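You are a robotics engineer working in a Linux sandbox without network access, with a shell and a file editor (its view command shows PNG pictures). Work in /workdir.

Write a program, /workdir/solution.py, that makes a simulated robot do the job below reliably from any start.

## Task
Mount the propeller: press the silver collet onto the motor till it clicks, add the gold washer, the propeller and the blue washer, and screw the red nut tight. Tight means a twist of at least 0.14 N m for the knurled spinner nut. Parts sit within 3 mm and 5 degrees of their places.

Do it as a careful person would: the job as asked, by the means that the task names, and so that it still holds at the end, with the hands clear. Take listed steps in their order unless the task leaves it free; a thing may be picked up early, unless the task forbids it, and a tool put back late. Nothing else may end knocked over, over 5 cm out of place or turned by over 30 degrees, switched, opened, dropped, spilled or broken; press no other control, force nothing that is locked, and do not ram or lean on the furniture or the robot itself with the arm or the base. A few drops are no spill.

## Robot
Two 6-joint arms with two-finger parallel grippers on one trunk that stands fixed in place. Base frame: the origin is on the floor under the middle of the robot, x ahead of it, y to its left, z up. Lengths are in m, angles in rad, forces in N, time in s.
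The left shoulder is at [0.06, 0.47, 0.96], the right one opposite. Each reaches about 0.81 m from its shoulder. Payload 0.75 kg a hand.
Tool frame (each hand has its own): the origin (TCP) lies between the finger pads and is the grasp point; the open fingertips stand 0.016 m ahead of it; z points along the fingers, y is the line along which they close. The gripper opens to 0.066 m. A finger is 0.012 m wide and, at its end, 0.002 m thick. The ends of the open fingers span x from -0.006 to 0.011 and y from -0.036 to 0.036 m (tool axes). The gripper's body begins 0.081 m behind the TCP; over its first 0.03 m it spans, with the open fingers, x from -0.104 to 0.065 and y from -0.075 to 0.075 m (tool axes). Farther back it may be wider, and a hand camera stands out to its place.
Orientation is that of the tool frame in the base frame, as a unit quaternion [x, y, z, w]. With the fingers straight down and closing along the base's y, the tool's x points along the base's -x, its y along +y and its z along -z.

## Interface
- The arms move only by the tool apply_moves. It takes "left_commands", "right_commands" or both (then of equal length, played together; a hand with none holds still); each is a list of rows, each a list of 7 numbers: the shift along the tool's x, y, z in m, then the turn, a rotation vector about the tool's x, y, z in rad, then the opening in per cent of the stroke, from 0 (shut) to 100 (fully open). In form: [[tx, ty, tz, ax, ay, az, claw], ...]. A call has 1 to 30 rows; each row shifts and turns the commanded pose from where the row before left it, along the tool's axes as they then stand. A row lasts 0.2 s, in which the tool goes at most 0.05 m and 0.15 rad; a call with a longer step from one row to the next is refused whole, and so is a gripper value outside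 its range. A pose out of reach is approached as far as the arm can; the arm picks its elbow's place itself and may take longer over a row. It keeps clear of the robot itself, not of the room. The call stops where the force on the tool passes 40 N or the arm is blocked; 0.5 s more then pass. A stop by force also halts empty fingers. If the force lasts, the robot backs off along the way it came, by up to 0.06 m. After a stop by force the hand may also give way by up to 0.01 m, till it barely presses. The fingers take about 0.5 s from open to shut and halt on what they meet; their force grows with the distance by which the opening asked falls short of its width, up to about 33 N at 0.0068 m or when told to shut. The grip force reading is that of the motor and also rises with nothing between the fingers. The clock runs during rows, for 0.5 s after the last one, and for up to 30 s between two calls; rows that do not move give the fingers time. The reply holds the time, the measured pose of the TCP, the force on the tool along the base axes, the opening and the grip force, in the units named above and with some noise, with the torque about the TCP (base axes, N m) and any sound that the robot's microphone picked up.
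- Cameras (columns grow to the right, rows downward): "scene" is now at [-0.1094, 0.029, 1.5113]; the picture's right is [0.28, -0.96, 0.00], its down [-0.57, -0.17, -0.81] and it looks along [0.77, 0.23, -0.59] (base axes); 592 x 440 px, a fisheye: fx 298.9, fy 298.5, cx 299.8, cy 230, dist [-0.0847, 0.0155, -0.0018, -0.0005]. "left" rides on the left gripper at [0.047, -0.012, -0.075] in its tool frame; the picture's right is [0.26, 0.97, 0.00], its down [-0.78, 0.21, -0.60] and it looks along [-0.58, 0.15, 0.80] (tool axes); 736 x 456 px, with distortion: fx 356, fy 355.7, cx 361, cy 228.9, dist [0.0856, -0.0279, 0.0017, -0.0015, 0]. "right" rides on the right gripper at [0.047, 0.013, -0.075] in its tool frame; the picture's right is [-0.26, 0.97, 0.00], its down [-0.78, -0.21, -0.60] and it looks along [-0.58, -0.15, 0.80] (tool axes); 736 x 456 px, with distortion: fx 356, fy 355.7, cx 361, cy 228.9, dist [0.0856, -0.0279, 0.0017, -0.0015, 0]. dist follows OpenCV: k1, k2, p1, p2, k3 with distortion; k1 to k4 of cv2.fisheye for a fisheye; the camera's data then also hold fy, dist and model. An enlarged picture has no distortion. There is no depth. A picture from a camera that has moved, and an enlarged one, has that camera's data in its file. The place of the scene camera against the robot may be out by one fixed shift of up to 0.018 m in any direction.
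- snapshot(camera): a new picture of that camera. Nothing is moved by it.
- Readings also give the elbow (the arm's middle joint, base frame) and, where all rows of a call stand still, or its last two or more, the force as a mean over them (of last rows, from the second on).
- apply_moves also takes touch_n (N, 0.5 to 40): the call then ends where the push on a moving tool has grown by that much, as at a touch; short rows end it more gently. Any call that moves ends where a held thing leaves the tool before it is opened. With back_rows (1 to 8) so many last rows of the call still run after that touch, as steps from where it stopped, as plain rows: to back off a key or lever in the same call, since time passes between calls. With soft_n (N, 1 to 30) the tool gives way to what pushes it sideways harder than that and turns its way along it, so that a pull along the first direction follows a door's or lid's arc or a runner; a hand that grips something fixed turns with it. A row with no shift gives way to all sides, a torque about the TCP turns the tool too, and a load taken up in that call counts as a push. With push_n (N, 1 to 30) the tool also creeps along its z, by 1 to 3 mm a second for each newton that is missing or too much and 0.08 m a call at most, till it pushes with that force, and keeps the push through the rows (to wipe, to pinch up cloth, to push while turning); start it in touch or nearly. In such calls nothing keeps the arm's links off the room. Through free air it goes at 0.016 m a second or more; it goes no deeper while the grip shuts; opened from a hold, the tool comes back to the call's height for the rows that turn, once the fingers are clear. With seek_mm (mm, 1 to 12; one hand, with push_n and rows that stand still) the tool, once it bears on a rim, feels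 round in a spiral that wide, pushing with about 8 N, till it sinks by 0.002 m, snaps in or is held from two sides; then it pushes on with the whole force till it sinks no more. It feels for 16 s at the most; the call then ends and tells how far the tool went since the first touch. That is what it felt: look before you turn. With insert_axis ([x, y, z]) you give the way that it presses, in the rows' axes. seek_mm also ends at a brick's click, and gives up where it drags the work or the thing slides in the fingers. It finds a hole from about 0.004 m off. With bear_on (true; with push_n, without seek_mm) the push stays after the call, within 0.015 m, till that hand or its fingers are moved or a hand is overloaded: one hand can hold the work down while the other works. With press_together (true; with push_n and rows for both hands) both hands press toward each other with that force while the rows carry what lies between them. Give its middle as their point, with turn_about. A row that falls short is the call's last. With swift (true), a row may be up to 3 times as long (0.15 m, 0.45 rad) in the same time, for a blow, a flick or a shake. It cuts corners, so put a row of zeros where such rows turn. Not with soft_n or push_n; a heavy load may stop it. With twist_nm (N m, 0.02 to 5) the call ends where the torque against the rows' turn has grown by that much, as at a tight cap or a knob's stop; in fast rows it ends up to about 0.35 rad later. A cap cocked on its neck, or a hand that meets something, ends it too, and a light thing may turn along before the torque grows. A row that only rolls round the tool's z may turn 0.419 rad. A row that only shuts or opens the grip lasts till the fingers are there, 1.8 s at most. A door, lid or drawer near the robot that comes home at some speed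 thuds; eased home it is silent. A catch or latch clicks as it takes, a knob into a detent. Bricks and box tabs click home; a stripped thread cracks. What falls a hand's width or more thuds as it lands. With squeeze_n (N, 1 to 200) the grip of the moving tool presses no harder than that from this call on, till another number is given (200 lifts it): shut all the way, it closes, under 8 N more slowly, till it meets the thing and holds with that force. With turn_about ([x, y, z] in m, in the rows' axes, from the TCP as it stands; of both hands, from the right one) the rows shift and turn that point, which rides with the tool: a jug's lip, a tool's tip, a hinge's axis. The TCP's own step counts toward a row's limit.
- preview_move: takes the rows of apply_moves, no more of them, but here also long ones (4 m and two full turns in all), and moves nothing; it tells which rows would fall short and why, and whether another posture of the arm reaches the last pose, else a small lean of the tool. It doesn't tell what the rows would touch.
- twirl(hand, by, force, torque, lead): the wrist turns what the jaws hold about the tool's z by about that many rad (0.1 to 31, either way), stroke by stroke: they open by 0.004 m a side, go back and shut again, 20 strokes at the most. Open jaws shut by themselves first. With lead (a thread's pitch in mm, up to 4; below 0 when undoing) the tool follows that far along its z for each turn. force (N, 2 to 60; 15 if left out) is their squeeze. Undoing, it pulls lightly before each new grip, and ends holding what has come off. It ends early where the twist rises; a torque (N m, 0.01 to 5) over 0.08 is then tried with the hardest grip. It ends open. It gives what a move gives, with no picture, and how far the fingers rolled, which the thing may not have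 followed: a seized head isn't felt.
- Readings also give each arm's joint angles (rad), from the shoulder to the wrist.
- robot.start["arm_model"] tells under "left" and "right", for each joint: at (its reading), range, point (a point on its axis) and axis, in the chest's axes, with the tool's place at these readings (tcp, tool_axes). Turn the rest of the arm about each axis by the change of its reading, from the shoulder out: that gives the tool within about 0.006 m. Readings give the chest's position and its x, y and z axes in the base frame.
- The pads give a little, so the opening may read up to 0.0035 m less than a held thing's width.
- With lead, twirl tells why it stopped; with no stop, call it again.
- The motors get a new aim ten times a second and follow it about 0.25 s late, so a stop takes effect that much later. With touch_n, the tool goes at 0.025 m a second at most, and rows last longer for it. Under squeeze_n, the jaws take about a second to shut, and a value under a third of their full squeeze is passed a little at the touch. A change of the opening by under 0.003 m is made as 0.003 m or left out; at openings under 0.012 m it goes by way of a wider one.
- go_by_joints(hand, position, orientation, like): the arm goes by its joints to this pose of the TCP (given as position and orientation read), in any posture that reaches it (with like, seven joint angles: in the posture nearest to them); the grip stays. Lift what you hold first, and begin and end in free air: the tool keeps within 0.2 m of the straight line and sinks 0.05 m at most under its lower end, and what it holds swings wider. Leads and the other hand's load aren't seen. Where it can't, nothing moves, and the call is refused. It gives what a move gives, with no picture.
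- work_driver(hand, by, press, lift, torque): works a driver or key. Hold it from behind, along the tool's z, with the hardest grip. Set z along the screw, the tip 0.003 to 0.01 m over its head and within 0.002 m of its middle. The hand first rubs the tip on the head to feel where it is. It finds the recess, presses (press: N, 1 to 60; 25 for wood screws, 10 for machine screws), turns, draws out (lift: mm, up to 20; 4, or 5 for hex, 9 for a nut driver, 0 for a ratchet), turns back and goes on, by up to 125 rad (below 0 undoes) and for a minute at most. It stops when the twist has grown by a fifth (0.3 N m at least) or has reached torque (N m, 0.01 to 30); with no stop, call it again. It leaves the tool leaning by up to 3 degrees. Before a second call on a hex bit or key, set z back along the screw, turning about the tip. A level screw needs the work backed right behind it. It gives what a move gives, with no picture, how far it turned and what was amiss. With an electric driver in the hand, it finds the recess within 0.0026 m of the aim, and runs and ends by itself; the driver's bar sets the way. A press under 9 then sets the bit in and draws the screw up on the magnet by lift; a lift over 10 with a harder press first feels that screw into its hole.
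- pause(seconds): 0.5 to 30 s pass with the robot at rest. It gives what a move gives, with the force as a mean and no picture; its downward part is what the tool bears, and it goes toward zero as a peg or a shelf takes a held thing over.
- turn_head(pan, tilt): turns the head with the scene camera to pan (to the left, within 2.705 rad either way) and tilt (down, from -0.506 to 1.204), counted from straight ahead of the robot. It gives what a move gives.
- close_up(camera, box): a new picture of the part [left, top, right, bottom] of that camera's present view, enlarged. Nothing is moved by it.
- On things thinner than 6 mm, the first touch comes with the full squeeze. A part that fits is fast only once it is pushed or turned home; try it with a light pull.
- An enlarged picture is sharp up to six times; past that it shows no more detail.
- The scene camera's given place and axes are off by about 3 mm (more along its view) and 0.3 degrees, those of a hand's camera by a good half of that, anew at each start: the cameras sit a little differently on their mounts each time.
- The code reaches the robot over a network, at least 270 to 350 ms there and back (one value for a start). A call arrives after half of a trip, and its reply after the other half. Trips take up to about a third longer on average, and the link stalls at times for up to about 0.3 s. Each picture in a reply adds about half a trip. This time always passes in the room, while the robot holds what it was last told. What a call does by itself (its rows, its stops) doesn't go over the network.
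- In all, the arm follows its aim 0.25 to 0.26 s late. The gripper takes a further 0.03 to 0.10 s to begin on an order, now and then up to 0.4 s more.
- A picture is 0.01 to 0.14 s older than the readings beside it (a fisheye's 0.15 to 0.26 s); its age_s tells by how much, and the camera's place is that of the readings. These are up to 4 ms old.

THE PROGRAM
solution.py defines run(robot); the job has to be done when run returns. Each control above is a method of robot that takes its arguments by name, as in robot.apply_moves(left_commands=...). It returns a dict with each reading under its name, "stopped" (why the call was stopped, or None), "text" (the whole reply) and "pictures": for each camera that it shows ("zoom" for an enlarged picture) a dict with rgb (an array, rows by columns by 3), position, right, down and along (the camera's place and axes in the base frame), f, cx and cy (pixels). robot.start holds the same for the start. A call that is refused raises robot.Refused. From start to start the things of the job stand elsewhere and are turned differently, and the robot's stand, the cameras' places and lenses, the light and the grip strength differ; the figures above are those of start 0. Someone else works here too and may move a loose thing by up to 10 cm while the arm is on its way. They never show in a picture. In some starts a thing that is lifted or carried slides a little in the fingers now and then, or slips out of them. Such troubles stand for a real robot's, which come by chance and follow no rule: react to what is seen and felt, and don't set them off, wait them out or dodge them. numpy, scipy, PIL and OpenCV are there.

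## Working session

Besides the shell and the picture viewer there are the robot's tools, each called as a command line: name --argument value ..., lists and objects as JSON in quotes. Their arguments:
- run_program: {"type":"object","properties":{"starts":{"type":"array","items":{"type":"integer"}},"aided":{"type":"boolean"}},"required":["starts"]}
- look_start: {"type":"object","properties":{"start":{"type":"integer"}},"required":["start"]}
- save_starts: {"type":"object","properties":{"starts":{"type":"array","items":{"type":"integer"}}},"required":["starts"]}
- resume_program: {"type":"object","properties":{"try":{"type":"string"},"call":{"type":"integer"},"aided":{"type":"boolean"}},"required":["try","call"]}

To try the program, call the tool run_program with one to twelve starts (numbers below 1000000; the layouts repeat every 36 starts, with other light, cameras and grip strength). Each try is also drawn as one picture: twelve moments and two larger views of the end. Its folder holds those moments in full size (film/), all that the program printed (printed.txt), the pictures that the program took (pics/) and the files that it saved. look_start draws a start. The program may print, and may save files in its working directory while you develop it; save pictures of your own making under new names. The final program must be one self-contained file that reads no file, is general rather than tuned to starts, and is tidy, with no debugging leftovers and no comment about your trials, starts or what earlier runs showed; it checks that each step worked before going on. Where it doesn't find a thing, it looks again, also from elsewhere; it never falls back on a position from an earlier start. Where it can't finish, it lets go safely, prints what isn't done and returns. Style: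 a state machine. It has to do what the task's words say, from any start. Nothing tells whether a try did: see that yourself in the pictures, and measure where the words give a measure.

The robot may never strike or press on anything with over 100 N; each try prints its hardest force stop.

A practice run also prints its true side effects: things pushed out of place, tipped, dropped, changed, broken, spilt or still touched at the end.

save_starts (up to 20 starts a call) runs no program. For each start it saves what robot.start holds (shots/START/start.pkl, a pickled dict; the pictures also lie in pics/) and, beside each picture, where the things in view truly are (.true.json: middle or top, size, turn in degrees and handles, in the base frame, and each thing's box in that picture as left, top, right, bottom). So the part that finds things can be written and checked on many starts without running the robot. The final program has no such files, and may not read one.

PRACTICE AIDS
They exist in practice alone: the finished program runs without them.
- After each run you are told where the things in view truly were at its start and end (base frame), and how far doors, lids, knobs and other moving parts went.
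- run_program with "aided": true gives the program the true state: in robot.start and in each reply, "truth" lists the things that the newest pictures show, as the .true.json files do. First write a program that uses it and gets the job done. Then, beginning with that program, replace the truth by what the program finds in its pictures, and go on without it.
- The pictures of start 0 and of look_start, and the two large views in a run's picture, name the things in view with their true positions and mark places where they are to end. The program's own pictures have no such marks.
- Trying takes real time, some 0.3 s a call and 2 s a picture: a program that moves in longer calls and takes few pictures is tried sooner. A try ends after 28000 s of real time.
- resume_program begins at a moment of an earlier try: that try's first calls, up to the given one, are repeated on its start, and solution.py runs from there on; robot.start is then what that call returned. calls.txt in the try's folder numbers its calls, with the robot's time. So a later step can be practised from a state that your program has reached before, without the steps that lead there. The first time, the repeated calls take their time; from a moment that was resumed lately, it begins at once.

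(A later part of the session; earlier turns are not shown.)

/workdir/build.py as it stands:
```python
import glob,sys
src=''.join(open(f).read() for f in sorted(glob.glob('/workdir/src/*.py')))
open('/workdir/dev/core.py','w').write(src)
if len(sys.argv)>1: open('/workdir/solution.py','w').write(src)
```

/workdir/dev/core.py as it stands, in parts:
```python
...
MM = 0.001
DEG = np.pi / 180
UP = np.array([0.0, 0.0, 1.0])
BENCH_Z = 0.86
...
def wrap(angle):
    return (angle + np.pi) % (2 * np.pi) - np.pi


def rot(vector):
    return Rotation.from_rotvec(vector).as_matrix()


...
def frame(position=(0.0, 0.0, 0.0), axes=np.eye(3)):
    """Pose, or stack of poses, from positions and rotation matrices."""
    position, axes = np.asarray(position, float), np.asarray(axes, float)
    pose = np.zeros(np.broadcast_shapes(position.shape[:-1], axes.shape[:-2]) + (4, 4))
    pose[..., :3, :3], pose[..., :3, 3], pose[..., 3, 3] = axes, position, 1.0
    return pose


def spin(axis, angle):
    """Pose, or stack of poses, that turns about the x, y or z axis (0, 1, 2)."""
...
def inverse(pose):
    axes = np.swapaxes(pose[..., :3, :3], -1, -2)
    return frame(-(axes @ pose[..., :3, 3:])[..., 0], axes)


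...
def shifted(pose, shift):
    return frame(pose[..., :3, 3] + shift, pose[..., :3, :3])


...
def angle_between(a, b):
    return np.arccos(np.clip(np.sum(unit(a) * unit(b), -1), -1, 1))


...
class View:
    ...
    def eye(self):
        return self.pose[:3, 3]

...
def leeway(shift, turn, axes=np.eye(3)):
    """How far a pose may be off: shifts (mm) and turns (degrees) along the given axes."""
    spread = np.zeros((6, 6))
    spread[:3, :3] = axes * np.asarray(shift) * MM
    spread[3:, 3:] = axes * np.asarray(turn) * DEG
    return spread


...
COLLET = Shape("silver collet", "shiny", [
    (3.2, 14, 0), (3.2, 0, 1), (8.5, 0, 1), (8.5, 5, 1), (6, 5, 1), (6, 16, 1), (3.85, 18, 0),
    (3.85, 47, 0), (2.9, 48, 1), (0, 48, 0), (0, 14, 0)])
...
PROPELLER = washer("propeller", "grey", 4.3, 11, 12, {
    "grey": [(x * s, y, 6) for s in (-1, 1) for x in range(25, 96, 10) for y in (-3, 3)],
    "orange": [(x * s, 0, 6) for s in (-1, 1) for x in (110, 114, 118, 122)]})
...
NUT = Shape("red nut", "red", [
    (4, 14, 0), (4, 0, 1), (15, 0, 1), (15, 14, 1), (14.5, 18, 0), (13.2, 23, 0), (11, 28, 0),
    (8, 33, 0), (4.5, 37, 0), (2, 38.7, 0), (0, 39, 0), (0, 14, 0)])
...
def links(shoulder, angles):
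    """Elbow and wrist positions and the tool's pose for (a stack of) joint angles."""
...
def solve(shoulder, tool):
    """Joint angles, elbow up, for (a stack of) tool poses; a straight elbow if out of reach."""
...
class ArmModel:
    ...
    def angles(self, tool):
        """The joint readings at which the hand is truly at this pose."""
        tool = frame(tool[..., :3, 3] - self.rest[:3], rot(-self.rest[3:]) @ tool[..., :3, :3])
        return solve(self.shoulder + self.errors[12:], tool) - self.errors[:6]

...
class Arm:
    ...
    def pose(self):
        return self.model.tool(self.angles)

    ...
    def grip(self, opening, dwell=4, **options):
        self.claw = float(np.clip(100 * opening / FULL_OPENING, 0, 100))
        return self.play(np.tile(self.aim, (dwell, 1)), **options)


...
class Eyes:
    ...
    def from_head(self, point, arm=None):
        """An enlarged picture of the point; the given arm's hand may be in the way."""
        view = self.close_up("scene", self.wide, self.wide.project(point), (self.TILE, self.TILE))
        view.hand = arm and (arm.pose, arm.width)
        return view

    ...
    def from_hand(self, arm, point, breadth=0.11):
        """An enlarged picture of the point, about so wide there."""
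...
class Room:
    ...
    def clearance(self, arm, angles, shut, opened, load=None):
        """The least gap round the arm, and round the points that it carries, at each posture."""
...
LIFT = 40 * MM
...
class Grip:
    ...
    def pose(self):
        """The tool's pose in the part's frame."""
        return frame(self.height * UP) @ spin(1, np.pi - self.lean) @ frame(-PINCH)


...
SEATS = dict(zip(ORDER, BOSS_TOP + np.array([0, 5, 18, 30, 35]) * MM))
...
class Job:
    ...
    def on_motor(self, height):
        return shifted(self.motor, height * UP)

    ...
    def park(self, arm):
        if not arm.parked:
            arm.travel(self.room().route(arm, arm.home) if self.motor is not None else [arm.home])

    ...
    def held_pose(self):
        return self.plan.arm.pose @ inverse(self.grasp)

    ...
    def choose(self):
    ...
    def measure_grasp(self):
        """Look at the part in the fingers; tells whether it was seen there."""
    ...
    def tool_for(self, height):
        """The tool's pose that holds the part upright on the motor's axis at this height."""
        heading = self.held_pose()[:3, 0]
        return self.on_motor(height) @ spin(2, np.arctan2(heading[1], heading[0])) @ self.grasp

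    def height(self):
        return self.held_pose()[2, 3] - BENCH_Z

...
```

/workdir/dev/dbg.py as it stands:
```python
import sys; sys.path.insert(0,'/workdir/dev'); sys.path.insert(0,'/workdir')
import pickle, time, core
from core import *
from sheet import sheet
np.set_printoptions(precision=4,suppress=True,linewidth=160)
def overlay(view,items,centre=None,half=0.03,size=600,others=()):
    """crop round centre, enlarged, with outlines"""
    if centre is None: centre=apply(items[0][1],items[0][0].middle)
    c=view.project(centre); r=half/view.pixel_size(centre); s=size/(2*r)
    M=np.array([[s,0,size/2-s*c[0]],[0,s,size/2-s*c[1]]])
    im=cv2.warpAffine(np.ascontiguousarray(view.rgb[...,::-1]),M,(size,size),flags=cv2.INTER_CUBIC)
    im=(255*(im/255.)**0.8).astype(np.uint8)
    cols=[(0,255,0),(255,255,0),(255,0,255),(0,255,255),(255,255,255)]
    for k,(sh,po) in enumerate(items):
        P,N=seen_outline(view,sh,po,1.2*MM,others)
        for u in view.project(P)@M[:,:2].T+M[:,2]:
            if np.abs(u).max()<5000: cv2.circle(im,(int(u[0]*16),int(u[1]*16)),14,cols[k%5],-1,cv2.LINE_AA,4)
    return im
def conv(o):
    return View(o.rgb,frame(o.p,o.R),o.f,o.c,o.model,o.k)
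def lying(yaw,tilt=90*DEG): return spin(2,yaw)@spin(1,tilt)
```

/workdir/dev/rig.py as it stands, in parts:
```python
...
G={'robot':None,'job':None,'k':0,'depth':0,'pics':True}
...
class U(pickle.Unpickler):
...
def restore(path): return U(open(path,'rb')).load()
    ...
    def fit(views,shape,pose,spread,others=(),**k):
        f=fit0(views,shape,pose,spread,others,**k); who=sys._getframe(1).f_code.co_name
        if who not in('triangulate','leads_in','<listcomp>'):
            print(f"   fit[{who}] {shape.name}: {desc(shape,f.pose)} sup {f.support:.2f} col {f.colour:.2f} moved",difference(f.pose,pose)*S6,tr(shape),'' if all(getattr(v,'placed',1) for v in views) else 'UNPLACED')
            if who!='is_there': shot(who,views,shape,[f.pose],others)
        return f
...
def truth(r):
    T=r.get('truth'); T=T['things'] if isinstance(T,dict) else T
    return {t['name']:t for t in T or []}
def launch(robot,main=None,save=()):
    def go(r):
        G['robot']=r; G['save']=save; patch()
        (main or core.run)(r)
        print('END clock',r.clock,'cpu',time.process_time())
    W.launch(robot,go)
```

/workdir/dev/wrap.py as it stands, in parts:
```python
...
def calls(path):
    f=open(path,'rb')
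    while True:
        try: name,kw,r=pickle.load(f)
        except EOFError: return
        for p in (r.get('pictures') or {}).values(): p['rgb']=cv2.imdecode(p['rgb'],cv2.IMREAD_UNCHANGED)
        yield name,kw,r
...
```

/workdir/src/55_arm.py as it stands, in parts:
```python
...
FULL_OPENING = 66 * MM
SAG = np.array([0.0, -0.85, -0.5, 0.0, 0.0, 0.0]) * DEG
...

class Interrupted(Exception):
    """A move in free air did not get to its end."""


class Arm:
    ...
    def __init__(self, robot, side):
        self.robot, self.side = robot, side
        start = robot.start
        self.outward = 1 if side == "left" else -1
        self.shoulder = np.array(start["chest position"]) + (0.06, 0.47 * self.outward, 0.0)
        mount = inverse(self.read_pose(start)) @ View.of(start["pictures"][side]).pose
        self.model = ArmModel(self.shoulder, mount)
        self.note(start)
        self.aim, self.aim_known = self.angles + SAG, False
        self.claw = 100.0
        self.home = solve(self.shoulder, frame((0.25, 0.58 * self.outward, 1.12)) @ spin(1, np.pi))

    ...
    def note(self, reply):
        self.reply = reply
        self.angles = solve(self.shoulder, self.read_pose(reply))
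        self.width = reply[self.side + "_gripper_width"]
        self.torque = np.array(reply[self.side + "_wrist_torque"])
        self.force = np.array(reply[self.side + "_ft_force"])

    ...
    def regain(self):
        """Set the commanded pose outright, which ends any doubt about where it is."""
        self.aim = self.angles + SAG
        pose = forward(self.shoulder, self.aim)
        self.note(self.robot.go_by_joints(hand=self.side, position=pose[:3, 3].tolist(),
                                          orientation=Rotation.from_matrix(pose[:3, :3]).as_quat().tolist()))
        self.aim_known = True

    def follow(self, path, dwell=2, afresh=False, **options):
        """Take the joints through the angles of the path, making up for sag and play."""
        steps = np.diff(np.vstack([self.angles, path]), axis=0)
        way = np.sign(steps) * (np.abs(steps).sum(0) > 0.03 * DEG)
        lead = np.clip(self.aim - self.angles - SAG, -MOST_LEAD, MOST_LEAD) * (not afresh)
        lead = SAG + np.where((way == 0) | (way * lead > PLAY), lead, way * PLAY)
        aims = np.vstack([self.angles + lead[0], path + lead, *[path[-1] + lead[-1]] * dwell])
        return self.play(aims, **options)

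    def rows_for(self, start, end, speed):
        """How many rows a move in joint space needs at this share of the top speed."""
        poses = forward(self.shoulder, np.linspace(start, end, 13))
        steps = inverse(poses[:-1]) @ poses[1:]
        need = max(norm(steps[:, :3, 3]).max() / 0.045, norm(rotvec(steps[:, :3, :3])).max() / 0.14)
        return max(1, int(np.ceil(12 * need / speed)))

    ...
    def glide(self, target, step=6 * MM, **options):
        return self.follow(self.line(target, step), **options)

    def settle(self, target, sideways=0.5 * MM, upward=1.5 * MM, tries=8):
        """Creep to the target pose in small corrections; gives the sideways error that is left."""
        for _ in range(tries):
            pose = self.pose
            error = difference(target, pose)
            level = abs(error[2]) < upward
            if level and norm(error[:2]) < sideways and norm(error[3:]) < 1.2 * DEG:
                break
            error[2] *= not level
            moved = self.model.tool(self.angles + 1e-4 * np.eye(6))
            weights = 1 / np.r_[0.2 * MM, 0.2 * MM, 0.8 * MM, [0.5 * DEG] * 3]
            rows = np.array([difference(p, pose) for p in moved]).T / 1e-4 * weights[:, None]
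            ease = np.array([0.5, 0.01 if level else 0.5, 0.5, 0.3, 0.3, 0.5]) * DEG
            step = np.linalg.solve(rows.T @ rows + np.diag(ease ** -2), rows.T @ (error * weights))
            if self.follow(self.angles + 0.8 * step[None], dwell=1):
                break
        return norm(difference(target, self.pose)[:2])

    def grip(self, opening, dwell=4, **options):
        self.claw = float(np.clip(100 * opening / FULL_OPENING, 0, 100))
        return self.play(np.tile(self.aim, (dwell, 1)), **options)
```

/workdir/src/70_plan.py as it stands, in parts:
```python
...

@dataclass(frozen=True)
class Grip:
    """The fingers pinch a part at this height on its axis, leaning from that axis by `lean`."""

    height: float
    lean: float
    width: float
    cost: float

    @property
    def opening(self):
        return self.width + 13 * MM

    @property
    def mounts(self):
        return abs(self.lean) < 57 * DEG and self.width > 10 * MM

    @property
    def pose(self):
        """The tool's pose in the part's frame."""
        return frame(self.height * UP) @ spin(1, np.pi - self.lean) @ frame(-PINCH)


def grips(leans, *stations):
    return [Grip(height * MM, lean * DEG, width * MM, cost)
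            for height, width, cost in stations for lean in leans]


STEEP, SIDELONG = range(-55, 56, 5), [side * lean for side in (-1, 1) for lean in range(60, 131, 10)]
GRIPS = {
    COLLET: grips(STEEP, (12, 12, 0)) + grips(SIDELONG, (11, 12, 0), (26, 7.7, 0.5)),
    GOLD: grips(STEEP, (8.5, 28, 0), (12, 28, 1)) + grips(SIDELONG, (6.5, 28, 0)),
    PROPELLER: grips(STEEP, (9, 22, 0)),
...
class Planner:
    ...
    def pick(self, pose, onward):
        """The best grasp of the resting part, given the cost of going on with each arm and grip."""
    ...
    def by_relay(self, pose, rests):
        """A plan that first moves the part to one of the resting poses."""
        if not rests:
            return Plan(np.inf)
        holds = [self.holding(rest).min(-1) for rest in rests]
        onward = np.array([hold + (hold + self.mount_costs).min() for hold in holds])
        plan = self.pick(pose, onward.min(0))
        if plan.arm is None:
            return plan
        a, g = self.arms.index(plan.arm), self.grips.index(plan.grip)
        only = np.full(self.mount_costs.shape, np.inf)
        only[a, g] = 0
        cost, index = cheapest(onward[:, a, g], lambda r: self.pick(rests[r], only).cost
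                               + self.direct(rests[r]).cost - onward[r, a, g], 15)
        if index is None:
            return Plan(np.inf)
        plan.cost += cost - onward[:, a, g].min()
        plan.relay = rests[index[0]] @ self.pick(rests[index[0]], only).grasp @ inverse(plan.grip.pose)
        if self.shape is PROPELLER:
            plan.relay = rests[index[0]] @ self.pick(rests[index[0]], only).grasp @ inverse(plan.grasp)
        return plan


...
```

```bash
cd /workdir; cat > dev/t23.py <<'E'
import sys; sys.path.insert(0,'/workdir/dev')
import rig; from rig import *
np.set_printoptions(precision=2,suppress=True,linewidth=200)
def show(run,lo,hi,side,text=False):
    for n,(name,kw,r) in enumerate(W.calls(f'/workdir/runs/{run}/calls.pkl')):
        if lo<=n<=hi and 'clock' in r and side+'_position' in r:
            j=r[side+'_joint angles']; s=-1 if side=='left' else 1
            rows=kw.get(side+'_commands',[])
            print(n,name,len(rows),r['clock'],np.array([s*j[0],j[1]+.196,j[3]-.196,s*j[4],j[5],s*j[6]]),np.array(r[side+'_position'])*1e3,r[side+'_gripper_width'],r['stopped'])
            if text and n==hi: print(r['text'])
if __name__=='__main__':
    show('012_start5',85,88,'right',True); show('012_start8',148,149,'left',False)
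    show('012_start0',124,124,'left',True)
    j=restore('/workdir/runs/012_start5/ck_76_CHOOSE.pkl'); j.choose(); p=j.plan
    a=p.arm; pose=j.loose[COLLET]; a.angles=a.model.angles(shifted(pose@p.grasp,LIFT*UP)); print(a.angles)
    print(a.model.angles(shifted(p.relay@p.grasp,LIFT*UP)),a.model.angles(shifted(p.relay@p.grip.pose,LIFT*UP)))
E
python3 dev/t23.py
```

```text
85 apply_moves 4 261.9 [ 0.84  0.38  1.78 -0.08  0.97 -2.02] [ 315.4 -206.   878.3] 0.0138 None
86 apply_moves 10 264.7 [ 0.84  0.32  1.72 -0.08  1.09 -2.02] [ 315.6 -206.2  918. ] 0.0138 None
87 apply_moves 30 271.6 [ 0.66  1.08  1.11  1.48  1.86 -1.46] [305.2 -39.8 949.6] 0.0138 None
88 apply_moves 28 273.8 [ 0.63  1.22  0.97  1.81  2.03 -1.32] [349.7 -45.  975.4] 0.0138 stopped in row 7 (right hand): the arm was blocked (hand on something outside); the commanded pose is now the measured one
clock: 273.8
left_position: [0.2455, 0.5767, 1.1237]
left_orientation: [-0.005, 1.0, 0.005, 0.009]
left_ft_force: [0.5, -0.2, -0.6]
left_wrist_torque: [0.01, 0.02, 0.02]
left_gripper_width: 0.0659
left_finger_force: 0.1
left_joint angles: [-0.52, -0.468, 0.0, 1.806, -0.002, 1.784, -0.511]
left_elbow: [-0.0112, 0.4289, 1.2551]
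right_position: [0.3497, -0.045, 0.9754]
right_orientation: [-0.4, 0.35, 0.846, -0.032]
right_ft_force: [0.2, 1.4, 0.0]
right_wrist_torque: [0.14, 0.06, 0.07]
right_gripper_width: 0.0138
right_finger_force: 29.3
right_joint angles: [0.628, 1.026, 0.0, 1.169, 1.813, 2.032, -1.325]
right_elbow: [0.2931, -0.3009, 1.064]
right joints allow a turn about the tool's z of: [4.363, -1.571]
the right wrist leant on something, up to 28 N
chest position: [-0.0002, -0.0002, 0.9601]
chest axes: [[1.0, 0.0, 0.0001], [0.0, 1.0, 0.0], [-0.0001, 0.0, 1.0]]
head pan, tilt: [0.099, 0.85]
stops so far: 1
stopped in row 7 (right hand): the arm was blocked (hand on something outside); the commanded pose is now the measured one
148 apply_moves 10 381.1 [-1.13  0.65  1.46  0.74  1.46  0.91] [347.1 178.7 913.8] 0.0207 None
149 apply_moves 30 388.2 [-1.07  0.28  1.44  0.44  1.24 -0.07] [ 331.2  140.1 1029.5] 0.0 stopped in row 29 (left hand): the held thing left the tool; the commanded pose is now the measured one
124 apply_moves 13 310.4 [-0.47  1.01  0.66 -1.01  1.37  1.59] [507.9  55.7 985.6] 0.0105 None
clock: 310.4
left_position: [0.5079, 0.0557, 0.9856]
left_orientation: [0.712, 0.512, -0.383, 0.292]
left_ft_force: [0.7, 1.9, 16.4]
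left_mean force: [0.25, 2.57, 16.77]
left_wrist_torque: [-0.02, 0.24, -0.19]
left_gripper_width: 0.0105
left_finger_force: 33.2
left_joint angles: [0.471, 0.815, 0.0, 0.855, 1.012, 1.37, -1.59]
left_elbow: [0.2909, 0.3519, 1.122]
right_position: [0.2458, -0.5763, 1.1238]
right_orientation: [0.002, 1.0, -0.005, 0.008]
right_ft_force: [-0.3, 0.4, 0.1]
right_mean force: [0.22, 0.09, 0.04]
right_wrist_torque: [0.0, -0.01, 0.01]
right_gripper_width: 0.0659
right_finger_force: 0.0
right_joint angles: [-0.518, -0.466, 0.0, 1.805, -0.002, 1.784, -0.517]
right_elbow: [-0.0111, -0.43, 1.2551]
left joints allow a turn about the tool's z of: [1.396, -4.538]
chest position: [-0.0003, 0.0001, 0.96]
chest axes: [[1.0, 0.0, 0.0004], [0.0, 1.0, -0.0001], [-0.0004, 0.0001, 1.0]]
head pan, tilt: [0.099, 0.85]
heard: snap
[ 0.83  0.32  1.71 -0.07  1.09 -2.06]
[ 0.5   1.72  0.6   2.82  2.52 -0.97] [0.56 0.71 1.11 0.04 1.38 0.74]
```

```bash
cd /workdir; cat > dev/t24.py <<'E'
import sys,glob; sys.path.insert(0,'/workdir/dev')
from rig import *
np.set_printoptions(precision=2,suppress=True,linewidth=200)
def series(run):
    cmd={};last={};out=[]
    for n,(name,kw,r) in enumerate(W.calls(run+'/calls.pkl')):
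        if name=='start': ch=np.array(r['chest position']); sh={'left':ch+(0.06,0.47,0),'right':ch+(0.06,-0.47,0)}
        if 'left_position' not in r: continue
        q={h:solve(sh[h],frame(r[h+'_position'],Rotation.from_quat(r[h+'_orientation']).as_matrix())) for h in sh}
        if name=='go_by_joints': cmd[kw['hand']]=frame(kw['position'],Rotation.from_quat(kw['orientation']).as_matrix())
        if name=='apply_moves':
            for h in sh:
                rows=kw.get(h+'_commands')
                if rows is None or cmd.get(h) is None: continue
                A=[solve(sh[h],cmd[h])]
                for x in rows: cmd[h]=cmd[h]@frame(x[:3],rot(x[3:6])); A.append(solve(sh[h],cmd[h]))
                if r['stopped']: cmd[h]=None; continue
                out.append(dict(n=n,h=h,A=np.array(A),q0=last[h],q=q[h],sh=sh[h],F=np.array(r[h+'_ft_force']),T=np.array(r[h+'_wrist_torque']),w=r[h+'_gripper_width']))
        last=q
    return out
def grav(e):
    el,wr,T=links(np.zeros(3),e['q']); a=e['q']
    com=T[:3,3]-0.11*T[:3,2]
    F=[spin(2,a[0]),spin(2,a[0])@spin(1,a[1]+a[2])]; F.append(F[1]@spin(2,a[3]))
    y=F[0][:3,1]
    def t(p,o,ax): return np.cross(p-o,-UP)@ax
    return np.array([0, t(com,0*el,y)*1.0+t((el+wr)/2,0*el,y)*0.9+t(el/2,0*el,y)*0.9, t(com,el,y)+t((el+wr)/2,el,y)*0.9, t(com,wr,F[1][:3,2]), t(com,wr,F[2][:3,1]),0])
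if __name__=='__main__':
  for run in sys.argv[1:]:
    S=series(run); print(run,len(S))
    for h in('left','right'):
      for j in range(6):
        X=[];Y=[]
        for e in S:
            if e['h']!=h or np.abs(e['A'][-1]-e['A'][-2]).max()>1e-6 or len(e['A'])<8: continue
            A=e['A']; d=A[-1,j]-A[max(len(A)-8,2),j]
            if abs(d)<0.7*DEG or abs(e['F'][2])>5: continue
            g=grav(e)[j]; X.append([1,np.sign(d),g,np.sign(d)*abs(g)]); Y.append((A[-1,j]-e['q'][j])/DEG)
        X=np.array(X);Y=np.array(Y)
        if len(Y)<8: continue
        c2=np.linalg.lstsq(X[:,:2],Y,rcond=None)[0]; c=np.linalg.solve(X.T@X+1e-4*np.eye(4),X.T@Y)
        print(' ',h,j,len(Y),'const',c2,'sd %.2f'%np.std(Y-X[:,:2]@c2),'| grav',c,'sd %.2f'%np.std(Y-X@c),'g',X[:,2].min().round(2),X[:,2].max().round(2))
E
python3 dev/t24.py runs/012_start0 runs/012_start8 runs/012_start5
```

```text
runs/012_start0 276
  left 0 14 const [-0.06  0.16] sd 0.27 | grav [-0.06  0.16  0.    0.  ] sd 0.27 g 0.0 0.0
  left 1 28 const [-0.93  0.61] sd 0.40 | grav [-0.17  0.26 -1.15  0.68] sd 0.19 g 0.24 1.08
  left 2 34 const [-0.32  0.52] sd 0.41 | grav [-1.56 -0.4   2.79  2.1 ] sd 0.39 g 0.35 0.49
  left 3 23 const [0.07 0.02] sd 0.20 | grav [ 0.13 -0.05 -3.05  1.98] sd 0.18 g -0.04 0.05
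  left 4 31 const [-0.02  0.27] sd 0.28 | grav [ 0.05  0.19 -3.41  3.39] sd 0.26 g -0.02 0.05
  left 5 36 const [-0.17  0.11] sd 0.27 | grav [-0.17  0.11  0.    0.  ] sd 0.27 g 0.0 0.0
  right 1 9 const [-0.74  0.33] sd 0.40 | grav [ 0.05  0.03 -1.43  0.81] sd 0.11 g 0.24 0.98
  right 2 9 const [-0.49  0.34] sd 0.24 | grav [ 0.18  2.35 -1.59 -4.62] sd 0.20 g 0.4 0.48
  right 4 9 const [-0.03  0.27] sd 0.20 | grav [ 0.    0.25 -2.68 -0.24] sd 0.19 g -0.0 0.05
  right 5 9 const [-0.19  0.14] sd 0.26 | grav [-0.19  0.14  0.    0.  ] sd 0.26 g 0.0 0.0
runs/012_start8 81
  left 0 8 const [-0.01 -0.01] sd 0.09 | grav [-0.01 -0.01  0.    0.  ] sd 0.09 g 0.0 0.0
  left 1 13 const [-0.6   0.42] sd 0.27 | grav [-0.19  0.09 -0.9   0.81] sd 0.10 g 0.24 0.98
  left 2 10 const [-0.65  0.39] sd 0.23 | grav [ 0.45 -0.24 -2.62  1.47] sd 0.19 g 0.34 0.48
  left 4 13 const [0.03 0.07] sd 0.15 | grav [ 0.01  0.13 -1.71 -2.57] sd 0.14 g -0.04 0.05
  left 5 13 const [0.01 0.09] sd 0.18 | grav [0.01 0.09 0.   0.  ] sd 0.18 g 0.0 0.0
  right 0 10 const [-0.04  0.16] sd 0.13 | grav [-0.04  0.16  0.    0.  ] sd 0.13 g 0.0 0.0
  right 1 20 const [-0.72  0.49] sd 0.35 | grav [ 0.05  0.25 -1.29  0.55] sd 0.16 g 0.24 0.98
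  right 2 19 const [-0.5   0.41] sd 0.28 | grav [-0.5   0.82 -0.04 -0.98] sd 0.27 g 0.33 0.48
  right 3 14 const [0.01 0.23] sd 0.26 | grav [-0.04  0.17 -3.27  0.77] sd 0.23 g -0.06 0.04
  right 4 18 const [0.05 0.24] sd 0.24 | grav [ 0.06  0.18 -4.71  3.46] sd 0.20 g -0.03 0.05
  right 5 21 const [-0.02  0.14] sd 0.26 | grav [-0.02  0.14  0.    0.  ] sd 0.26 g 0.0 0.0
runs/012_start5 42
  left 1 8 const [-0.61  0.2 ] sd 0.38 | grav [ 0.4   0.33 -1.85  0.43] sd 0.11 g 0.24 1.0
  right 0 9 const [-0.16  0.24] sd 0.19 | grav [-0.16  0.24  0.    0.  ] sd 0.19 g 0.0 0.0
  right 1 16 const [-0.73  0.35] sd 0.34 | grav [ 0.22  0.37 -1.75  0.37] sd 0.16 g 0.24 0.99
  right 2 13 const [-0.17  0.47] sd 0.31 | grav [-0.47  2.48  0.52 -4.84] sd 0.26 g 0.36 0.48
  right 4 17 const [-0.1   0.22] sd 0.18 | grav [-0.11  0.25 -7.52 -7.47] sd 0.15 g -0.02 0.05
  right 5 13 const [-0.11  0.21] sd 0.27 | grav [-0.11  0.21  0.    0.  ] sd 0.27 g 0.0 0.0
```

```bash
cd /workdir; python3 - <<'E'
p='/workdir/src/55_arm.py'; s=open(p).read()
a=s.index('SAG = '); b=s.index('class Interrupted')
s=s[:a]+'''

def softness(angles):
    """Each joint's sag under gravity and its play from friction, at (a stack of) joint angles."""
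    load = 0.72 * np.sin(angles[..., 1:2]) + 0.44 * np.sin(angles[..., 1:2] + angles[..., 2:3]) + 0.03
    sag = np.array([0, 0, -0.45, 0, 0, 0]) + load * np.array([0, -1.25, 0, 0, 0, 0])
    play = np.array([0.12, 0.15, 0.35, 0.1, 0.2, 0.08]) + np.abs(load) * np.array([0, 0.6, 0, 0, 0, 0])
    return sag * DEG, play * DEG


'''+s[b:]
s=s.replace("self.aim, self.aim_known = self.angles + SAG, False\n        self.claw","self.aim, self.aim_known = self.angles.copy(), False\n        self.claw")
s=s.replace("self.aim, self.aim_known = self.angles + SAG, False","self.aim, self.aim_known = self.angles.copy(), False")
s=s.replace("self.aim = self.angles + SAG\n","self.aim = self.angles + softness(self.angles)[0]\n")
a=s.index('    def follow'); b=s.index('    def rows_for')
s=s[:a]+'''    def follow(self, path, dwell=1, afresh=False, opening=None, **options):
        """Take the joints through the angles of the path, making up for sag and play.

        Unless it starts afresh, a joint that goes on the way it came keeps the lead that it has.
        With an opening, the fingers go to that first.
        """
        path = np.vstack([self.angles, path])
        steps = np.diff(path, axis=0)
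        way = np.sign(steps) * (np.abs(steps).sum(0) > 0.03 * DEG)
        way = np.vstack([way[:1], way])
        sag, play = softness(path)
        most = play[0] + 0.6 * DEG
        lead = np.clip(self.aim - self.angles - sag[0], -most, most) * (not afresh)
        aims = path + sag + np.where((way == 0) | (way * lead > play), lead, way * play)
        if opening is not None:
            self.claw = 100 * opening / FULL_OPENING
            aims = np.vstack([self.aim, aims])
        return self.play(np.vstack([aims, *[aims[-1]] * dwell]), **options)

'''+s[b:]
s=s.replace("if self.follow(self.angles + 0.8 * step[None], dwell=1):","if self.follow(self.angles + 0.8 * step[None], dwell=0):")
s=s.replace("""    def grip(self, opening, dwell=4, **options):
        self.claw = float(np.clip(100 * opening / FULL_OPENING, 0, 100))
        return self.play(np.tile(self.aim, (dwell, 1)), **options)""","""    def grip(self, opening, **options):
        self.claw = 100 * opening / FULL_OPENING
        return self.play(self.aim[None], **options)""")
open(p,'w').write(s)
p='/workdir/src/70_plan.py'; s=open(p).read()
s=s.replace("""        plan.relay = rests[index[0]] @ self.pick(rests[index[0]], only).grasp @ inverse(plan.grip.pose)
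        if self.shape is PROPELLER:
            plan.relay = rests[index[0]] @ self.pick(rests[index[0]], only).grasp @ inverse(plan.grasp)
""","""        plan.relay = rests[index[0]] @ self.pick(rests[index[0]], only).grasp @ inverse(plan.grasp)
""")
s+='''

@dataclass
class Stroke:
    """A turn of the nut: clockwise from `heading` by `sweep`, held in this grip."""

    arm: Arm
    grip: Grip
    heading: float
    sweep: float


def plan_stroke(arms, room, nut):
    """The longest easy stroke round the nut, with the hand as upright as it can be."""
    step = 5 * DEG
    headings = np.arange(72) * step
    best = (0.0, None)
    for arm, grip in itertools.product(arms, grips(range(-50, 51, 10), (8.5, 30, 0))):
        tools = nut @ spin(2, headings) @ grip.pose
        angles = arm.model.angles(tools)
        easy = np.minimum(arm.model.room(angles), arm.model.room(arm.model.angles(shifted(tools, 15 * MM * UP)))) > 0.12
        easy &= np.abs(np.roll(angles, 1, 0) - angles).max(1) < 3 * step
        if easy.sum() * step < best[0]:
            continue
        easy[easy] = room.clearance(arm, angles[easy], grip.width, grip.opening) > 1 * MM
        runs = np.cumprod([np.roll(easy, k) for k in range(72)], 0).sum(0)
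        sweep = (runs.max() - 1) * step
        merit = sweep * np.cos(grip.lean) * (0.9 if arm.parked else 1)
        if merit > best[0]:
            best = (merit, Stroke(arm, grip, headings[runs.argmax()], sweep))
    return best[1]
'''
open(p,'w').write(s)
E
python3 build.py
cat > dev/exp1.py <<'E'
from rig import *
def heading(pose): return np.arctan2(pose[1,0],pose[0,0])
def spiral(j,radius,depth):
    arm=j.plan.arm; t=np.linspace(0,1,25)[1:]
    T=j.tool_for(j.tip-depth); r=radius*np.minimum(np.minimum(t/0.7,1),(1-t)/0.12)
    off=np.c_[r*np.cos(t*6*np.pi),r*np.sin(t*6*np.pi),0*t]
    path=arm.model.angles(shifted(np.tile(T,(24,1,1)),off))
    return arm.follow(path,afresh=True)
def state(j,tag):
    a=j.plan.arm; p=j.held_pose()
    print(f"  {tag}: [{G['robot'].n}] t {G['robot'].clock:.1f} off",(p[:3,3]-j.on_motor(j.tip)[:3,3])*1e3,'tilt %.1f'%(angle_between(p[:3,2],UP)/DEG),'F',a.force,'tz %.3f'%(a.torque@a.pose[:3,2]),'Tv %.2f'%a.torque[2],'w %.1f'%(a.width*1e3),a.reply[a.side+'_finger_force'],nut(),extra(a))
def extra(a):
    L=a.reply['text'].split('\n'); k=[i for i,l in enumerate(L) if l.startswith('head pan')]
    return ' | '.join(L[k[0]+1:]) if k else ''
def nut():
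    t=truth(G['robot'].last).get('knurled spinner nut'); p=truth(G['robot'].last).get('propeller')
    return '' if not t else f"N{t['centre']} y{t['yaw']} t{t['tilt']} P{p and p['yaw']}"
def blue(robot):
    j=restore('/workdir/runs/012_start0/ck_296_SEAT.pkl'); arm=j.plan.arm; arm.note(robot.start) if 'left_position' in robot.start else None
    rng=np.random.default_rng(1)
    for k in range(12):
        o=np.r_[rng.normal(0,1.3*MM,2),0]; print('trial',k,o*1e3)
        if not arm.aim_known: arm.regain()
        arm.glide(shifted(j.tool_for(j.tip+10*MM),o)); 
        if k%3==0: j.measure_grasp()
        arm.glide(shifted(j.tool_for(j.tip+4*MM),o),3*MM); state(j,'over')
        if k%2:
            down=arm.pose[:3,:3].T@-UP
            arm.note(robot.apply_moves(**{arm.side+'_commands':[[0,0,0,0,0,0,0]]*2},push_n=6,seek_mm=5,insert_axis=down.tolist())); state(j,'seek')
            arm.aim_known=False; arm.regain(); state(j,'regained')
        else:
            arm.glide(shifted(j.tool_for(j.tip-4*MM),o),2*MM,afresh=True); state(j,'touch')
            for r in (4,5,6):
                if j.height()<j.tip-2.5*MM: break
                spiral(j,r*MM,5*MM); state(j,'spiral')
        arm.glide(j.tool_for(j.tip+4*MM))
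def orbit(j,arm,turn,sink=0,step=0.12,start=None,**kw):
    n=int(np.ceil(abs(turn)/step)); t=np.arange(1,n+1)/n
    start=arm.pose if start is None else start
    T=shifted(j.motor@spin(2,turn*t)@inverse(j.motor)@start,-np.outer(t,UP)*sink)
    return arm.follow(arm.model.angles(T),afresh=True,**kw)
def screw(robot):
    j=restore('/workdir/runs/012_start0/ck_385_SEAT.pkl'); arm=j.plan.arm
    room=j.room(); st=plan_stroke(j.arms,room,j.on_motor(SEATS[NUT])); print(st.arm.side,st.grip,st.heading/DEG,st.sweep/DEG,heading(j.held_pose())/DEG)
    arm.glide(j.tool_for(j.tip+4*MM),3*MM); state(j,'over')
    arm.glide(j.tool_for(j.tip-4*MM),2*MM,afresh=True); state(j,'touch')
    for r in (4,5):
        spiral(j,r*MM,5*MM); state(j,'spiral')
    j.measure_grasp(); state(j,'seen')
    for k in range(4):
        orbit(j,arm,-0.35,start=j.tool_for(j.height()-4*MM),step=0.07); state(j,'turn')
    j.measure_grasp(); state(j,'seen')
    arm.glide(shifted(arm.pose,5*MM*UP),2*MM,afresh=True); state(j,'pull')
    arm.glide(j.tool_for(j.tip-4*MM),2*MM,afresh=True); state(j,'back')
    arm.grip(42*MM); state(j,'open'); arm.glide(shifted(arm.pose,15*MM*UP))
    v=j.eyes.from_head(j.on_motor(j.tip)[:3,3],arm); f=core.fit([v],NUT,j.on_motor(j.tip-2*MM),leeway((1,1,3),3),j.stack); state(j,'free')
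    z=f.pose[2,3]-BENCH_Z
    if st.arm is not arm: arm.glide(shifted(arm.pose,40*MM*UP)); j.park(arm)
    arm=j.plan.arm=st.arm; j.plan.grip=st.grip; j.grasp=st.grip.pose; arm.claw=100*42/66
    T=j.on_motor(z)@spin(2,st.heading)@st.grip.pose
    if arm.parked: j.go(arm,arm.model.angles(shifted(T,55*MM*UP)),room); arm.glide(shifted(T,15*MM*UP))
    else: orbit(j,arm,wrap(st.heading-heading(j.held_pose())),start=j.tool_for(z+15*MM))
    arm.glide(T); arm.settle(T,1.5*MM,1.5*MM,3)
    for k in range(45):
        print('stroke',k,'z',z*1e3); state(j,'start')
        near=z<SEATS[NUT]+2*MM
        T=j.on_motor(z)@spin(2,st.heading)@st.grip.pose
        sq=10
        if near or k<2:
            for i in range(4):
                orbit(j,arm,-st.sweep/4,start=j.on_motor(z)@spin(2,st.heading-i*st.sweep/4)@st.grip.pose,opening=0 if i==0 else None,squeeze_n=sq); state(j,'part')
        else: orbit(j,arm,-st.sweep,start=T,sink=0.4*MM,opening=0,squeeze_n=sq); state(j,'end')
        tz=arm.torque@arm.pose[:3,2]
        z-=1.25*MM*st.sweep/2/np.pi
        if k%5==1:
            arm.grip(40*MM); v=[j.eyes.from_hand(arm,j.on_motor(z+0.02)[:3,3],0.08),j.eyes.from_head(j.on_motor(j.tip)[:3,3],arm)]
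            f=core.fit(v,NUT,j.on_motor(z),leeway((.5,.5,2),1),j.stack); z=f.pose[2,3]-BENCH_Z
        z=max(z,SEATS[NUT])
        orbit(j,arm,st.sweep,start=j.on_motor(z)@spin(2,st.heading-st.sweep)@st.grip.pose,opening=40*MM,step=0.13)
        if near and abs(tz)>0.1: break
    for sq in (8,14,20,200):
        print('squeeze',sq)
        for i in range(6):
            orbit(j,arm,-0.2,step=0.05,start=j.on_motor(z)@spin(2,st.heading-i*0.2)@st.grip.pose,opening=0 if i==0 else None,squeeze_n=sq); state(j,'tight')
        orbit(j,arm,1.2,start=j.on_motor(z)@spin(2,st.heading-1.2)@st.grip.pose,opening=40*MM); j.eyes.from_head(j.on_motor(j.tip)[:3,3],arm); state(j,'open')
E
cat > solution.py <<'E'
import sys; sys.path.insert(0,'/workdir/dev')
import rig, exp1
def run(robot):
    t=robot.start.get('truth'); t=t['things'] if isinstance(t,dict) else t
    nut=[x for x in t if x['name']=='knurled spinner nut']
    print(robot.start.keys(), nut)
    rig.launch(robot, exp1.screw if nut and nut[0]['centre'][2]>0.95 else exp1.blue)
E
sed -n '290,298p;380,387p' runs/012_start0/calls.txt | cut -c1-120
cat > dev/t25.py <<'E'
from rig import *
j=restore('/workdir/runs/012_start0/ck_385_SEAT.pkl'); t=time.time()
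st=plan_stroke(j.arms,j.room(),j.on_motor(SEATS[NUT])); print(st.arm.side,st.grip,st.heading/DEG,st.sweep/DEG,time.time()-t)
p=j.held_pose(); print(np.arctan2(p[1,0],p[0,0])/DEG)
for k in range(0,12): print(k*10, j.plan.arm.model.room(j.plan.arm.model.angles(j.on_motor(j.tip)@spin(2,np.arctan2(p[1,0],p[0,0])-k*10*DEG)@j.grasp)))
E
cd dev; python3 t25.py
```

```text
290 616.5 s apply_moves
291 623.3 s apply_moves
292 624.8 s apply_moves
293 626.6 s apply_moves
294 626.9 s snapshot
295 627.9 s close_up
296 628.4 s close_up
297 630.9 s apply_moves
298 632.4 s apply_moves
380 772.4 s apply_moves
381 773.6 s apply_moves
382 775.3 s apply_moves
383 775.6 s snapshot
384 776.6 s close_up
385 777.1 s close_up
386 779.4 s apply_moves
387 780.8 s apply_moves
left Grip(height=0.0085, lean=0.6981317007977318, width=0.03, cost=0) 20.0 124.99999999999999 0.14328598976135254
89.67126268439193
0 0.16206041421813547
10 0.41212628427194453
20 0.42685882207396375
30 0.2062922761901156
40 -0.1268648647895394
50 0.29857401576726383
60 0.4415879735767648
70 0.4026730611510402
80 0.12438634752623975
90 -0.22
100 -0.22
110 -0.22
```

```bash
cd /workdir; sed -i "s/for k in range(4):\n        orbit(j,arm,-0.35/XX/; s/orbit(j,arm,-0.35,start=j.tool_for(j.height()-4\*MM),step=0.07)/orbit(j,arm,-0.13,start=j.tool_for(j.height()-4*MM),step=0.04)/" dev/exp1.py; grep -n "0.13,start" dev/exp1.py
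```

```text
51:        orbit(j,arm,-0.13,start=j.tool_for(j.height()-4*MM),step=0.04); state(j,'turn')
```

resume_program --try "012_start0" --call 296 --aided true

```text
start 0: the program ran to its end; ended at 857 s after 75 calls; force stops 0; side effects: prop washer is still touched; picture: runs/013_start0/film.png
truly, at the start (base frame, m): drive washer middle [0.502, 0.175, 0.867], turned 157.0 degrees; propeller middle [0.403, 0.21, 0.866], turned -94.0 degrees; prop washer middle [0.416, -0.102, 0.881], turned -70.0 degrees; collet middle [0.455, 0.23, 0.866], turned 167.0 degrees; knurled spinner nut middle [0.458, -0.183, 0.875], turned -91.0 degrees; peg block middle [0.432, -0.067, 0.872], turned -70.0 degrees
truly, at the end (base frame, m): drive washer middle [0.505, 0.055, 0.974], turned 164.0 degrees; propeller middle [0.505, 0.055, 0.987], turned -72.0 degrees; prop washer middle [0.506, 0.055, 1.016], turned -127.0 degrees; collet middle [0.505, 0.055, 0.986], turned 45.0 degrees; knurled spinner nut middle [0.458, -0.183, 0.875], turned -91.0 degrees; peg block middle [0.432, -0.067, 0.872], turned -70.0 degrees; multimeter lead middle [0.665, 0.147, 0.868]; flight battery middle [0.69, 0.0, 0.876], turned -86.0 degrees; flight battery middle [0.765, 0.0, 0.876], turned -90.0 degrees; spare wing rib middle [0.65, 0.305, 0.862], turned -87.0 degrees; multimeter middle [0.81, 0.17, 0.882], turned -90.0 degrees; charge lead plug middle [0.814, -0.04, 0.864], turned -37.0 degrees; sanding block middle [0.778, 0.305, 0.875], turned -88.0 degrees; fire tray middle [0.828, -0.115, 0.874], turned -90.0 degrees; charge lead middle [0.882, 0.012, 0.864]
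truly, parts that move: multimeter dial turns from -50 (shut) to 50 (open) degrees: -50 at the start, -50 to -50 on the way, -50 at the end
dict_keys(['stopped', 'text', 'clock', 'left_position', 'left_orientation', 'left_ft_force', 'left_wrist_torque', 'left_gripper_width', 'left_finger_force', 'left_joint angles', 'left_elbow', 'right_position', 'right_orientation', 'right_ft_force', 'right_wrist_torque', 'right_gripper_width', 'right_finger_force', 'right_joint angles', 'right_elbow', 'chest position', 'chest axes', 'head pan, tilt', '5.50 times; it has an f, cx and cy of its own', 'truth', 'pictures', 'arm_model']) [{'name': 'knurled spinner nut', 'centre': [0.458, -0.183, 0.875], 'size': [0.03, 0.03, 0.039], 'yaw': -91.0, 'tilt': 90, 'foot_top_z': [0.86, 0.89]}]
```

resume_program --try "012_start0" --call 385 --aided true

```text
start 0: the program crashed; ended at 837 s after 24 calls; force stops 0; side effects: none; picture: runs/014_start0/film.png
truly, at the start (base frame, m): drive washer middle [0.502, 0.175, 0.867], turned 157.0 degrees; propeller middle [0.403, 0.21, 0.866], turned -94.0 degrees; prop washer middle [0.416, -0.102, 0.881], turned -70.0 degrees; collet middle [0.455, 0.23, 0.866], turned 167.0 degrees; knurled spinner nut middle [0.458, -0.183, 0.875], turned -91.0 degrees; peg block middle [0.432, -0.067, 0.872], turned -70.0 degrees
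truly, at the end (base frame, m): drive washer middle [0.505, 0.055, 0.974], turned 163.0 degrees; propeller middle [0.505, 0.055, 0.987], turned -73.0 degrees; prop washer middle [0.506, 0.055, 0.995], turned -122.0 degrees; collet middle [0.505, 0.055, 0.986], turned 45.0 degrees; knurled spinner nut middle [0.505, 0.055, 1.025], turned -123.0 degrees; peg block middle [0.432, -0.067, 0.872], turned -70.0 degrees; multimeter lead middle [0.665, 0.147, 0.868]; flight battery middle [0.69, 0.0, 0.876], turned -86.0 degrees; multimeter plug middle [0.723, 0.09, 0.864], turned 21.0 degrees; flight battery middle [0.765, 0.0, 0.876], turned -90.0 degrees; spare wing rib middle [0.65, 0.305, 0.862], turned -87.0 degrees; multimeter dial middle [0.796, 0.17, 0.902], turned to -50.0 degrees (shut -50.0, open 50.0); multimeter middle [0.81, 0.17, 0.882], turned -90.0 degrees; sanding block middle [0.778, 0.305, 0.875], turned -88.0 degrees; fire tray middle [0.828, -0.115, 0.874], turned -90.0 degrees; charge lead middle [0.882, 0.012, 0.864]
truly, parts that move: multimeter dial turns from -50 (shut) to 50 (open) degrees: -50 at the start, -50 to -50 on the way, -50 at the end
dict_keys(['stopped', 'text', 'clock', 'left_position', 'left_orientation', 'left_ft_force', 'left_wrist_torque', 'left_gripper_width', 'left_finger_force', 'left_joint angles', 'left_elbow', 'right_position', 'right_orientation', 'right_ft_force', 'right_wrist_torque', 'right_gripper_width', 'right_finger_force', 'right_joint angles', 'right_elbow', 'chest position', 'chest axes', 'head pan, tilt', '5.48 times; it has an f, cx and cy of its own', 'truth', 'pictures', 'arm_model']) [{'name': 'knurled spinner nut', 'centre': [0.506, 0.055, 1.031], 'size': [0.03, 0.03, 0.039], 'yaw': -92.0, 'tilt': 1, 'foot_top_z':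 [1.011, 1.051]}]
Traceback (most recent call last):
  File "solution.py", line 7, in run
    rig.launch(robot, exp1.screw if nut and nut[0]['centre'][2]>0.95 else exp1.blue)
    ~~~~~~~~~~^^^^^^^^^^^^^^^^^^^^^^^^^^^^^^^^^^^^^^^^^^^^^^^^^^^^^^^^^^^^^^^^^^^^^^
  File "/workdir/dev/rig.py", line 79, in launch
    W.launch(robot,go)
    ~~~~~~~~^^^^^^^^^^
  File "/workdir/dev/wrap.py", line 29, in launch
    try: main(Proxy(robot))
         ~~~~^^^^^^^^^^^^^^
  File "/workdir/dev/rig.py", line 77, in go
    (main or core.run)(r)
    ~~~~~~~~~~~~~~~~~~^^^
  File "/workdir/dev/exp1.py", line 61, in screw
    if arm.parked: j.go(arm,arm.model.angles(shifted(T,55*MM*UP)),room); arm.glide(shifted(T,15*MM*UP))
                   ~~~~^^^^^^^^^^^^^^^^^^^^^^^^^^^^^^^^^^^^^^^^^^^^^^^^
  File "/workdir/dev/core.py", line 1553, in go
    arm.travel((room or self.room()).route(arm, angles, load))
    ~~~~~~~~~~^^^^^^^^^^^^^^^^^^^^^^^^^^^^^^^^^^^^^^^^^^^^^^^^
  File "/workdir/dev/rig.py", line 53, in g
    n=G['robot'].n; r=f(s,target,*a,**k)
                      ~^^^^^^^^^^^^^^^^^
  File "/workdir/dev/core.py", line 1006, in travel
    raise Interrupted(stopped or "the arm fell short")
core.Interrupted: the arm fell short
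```

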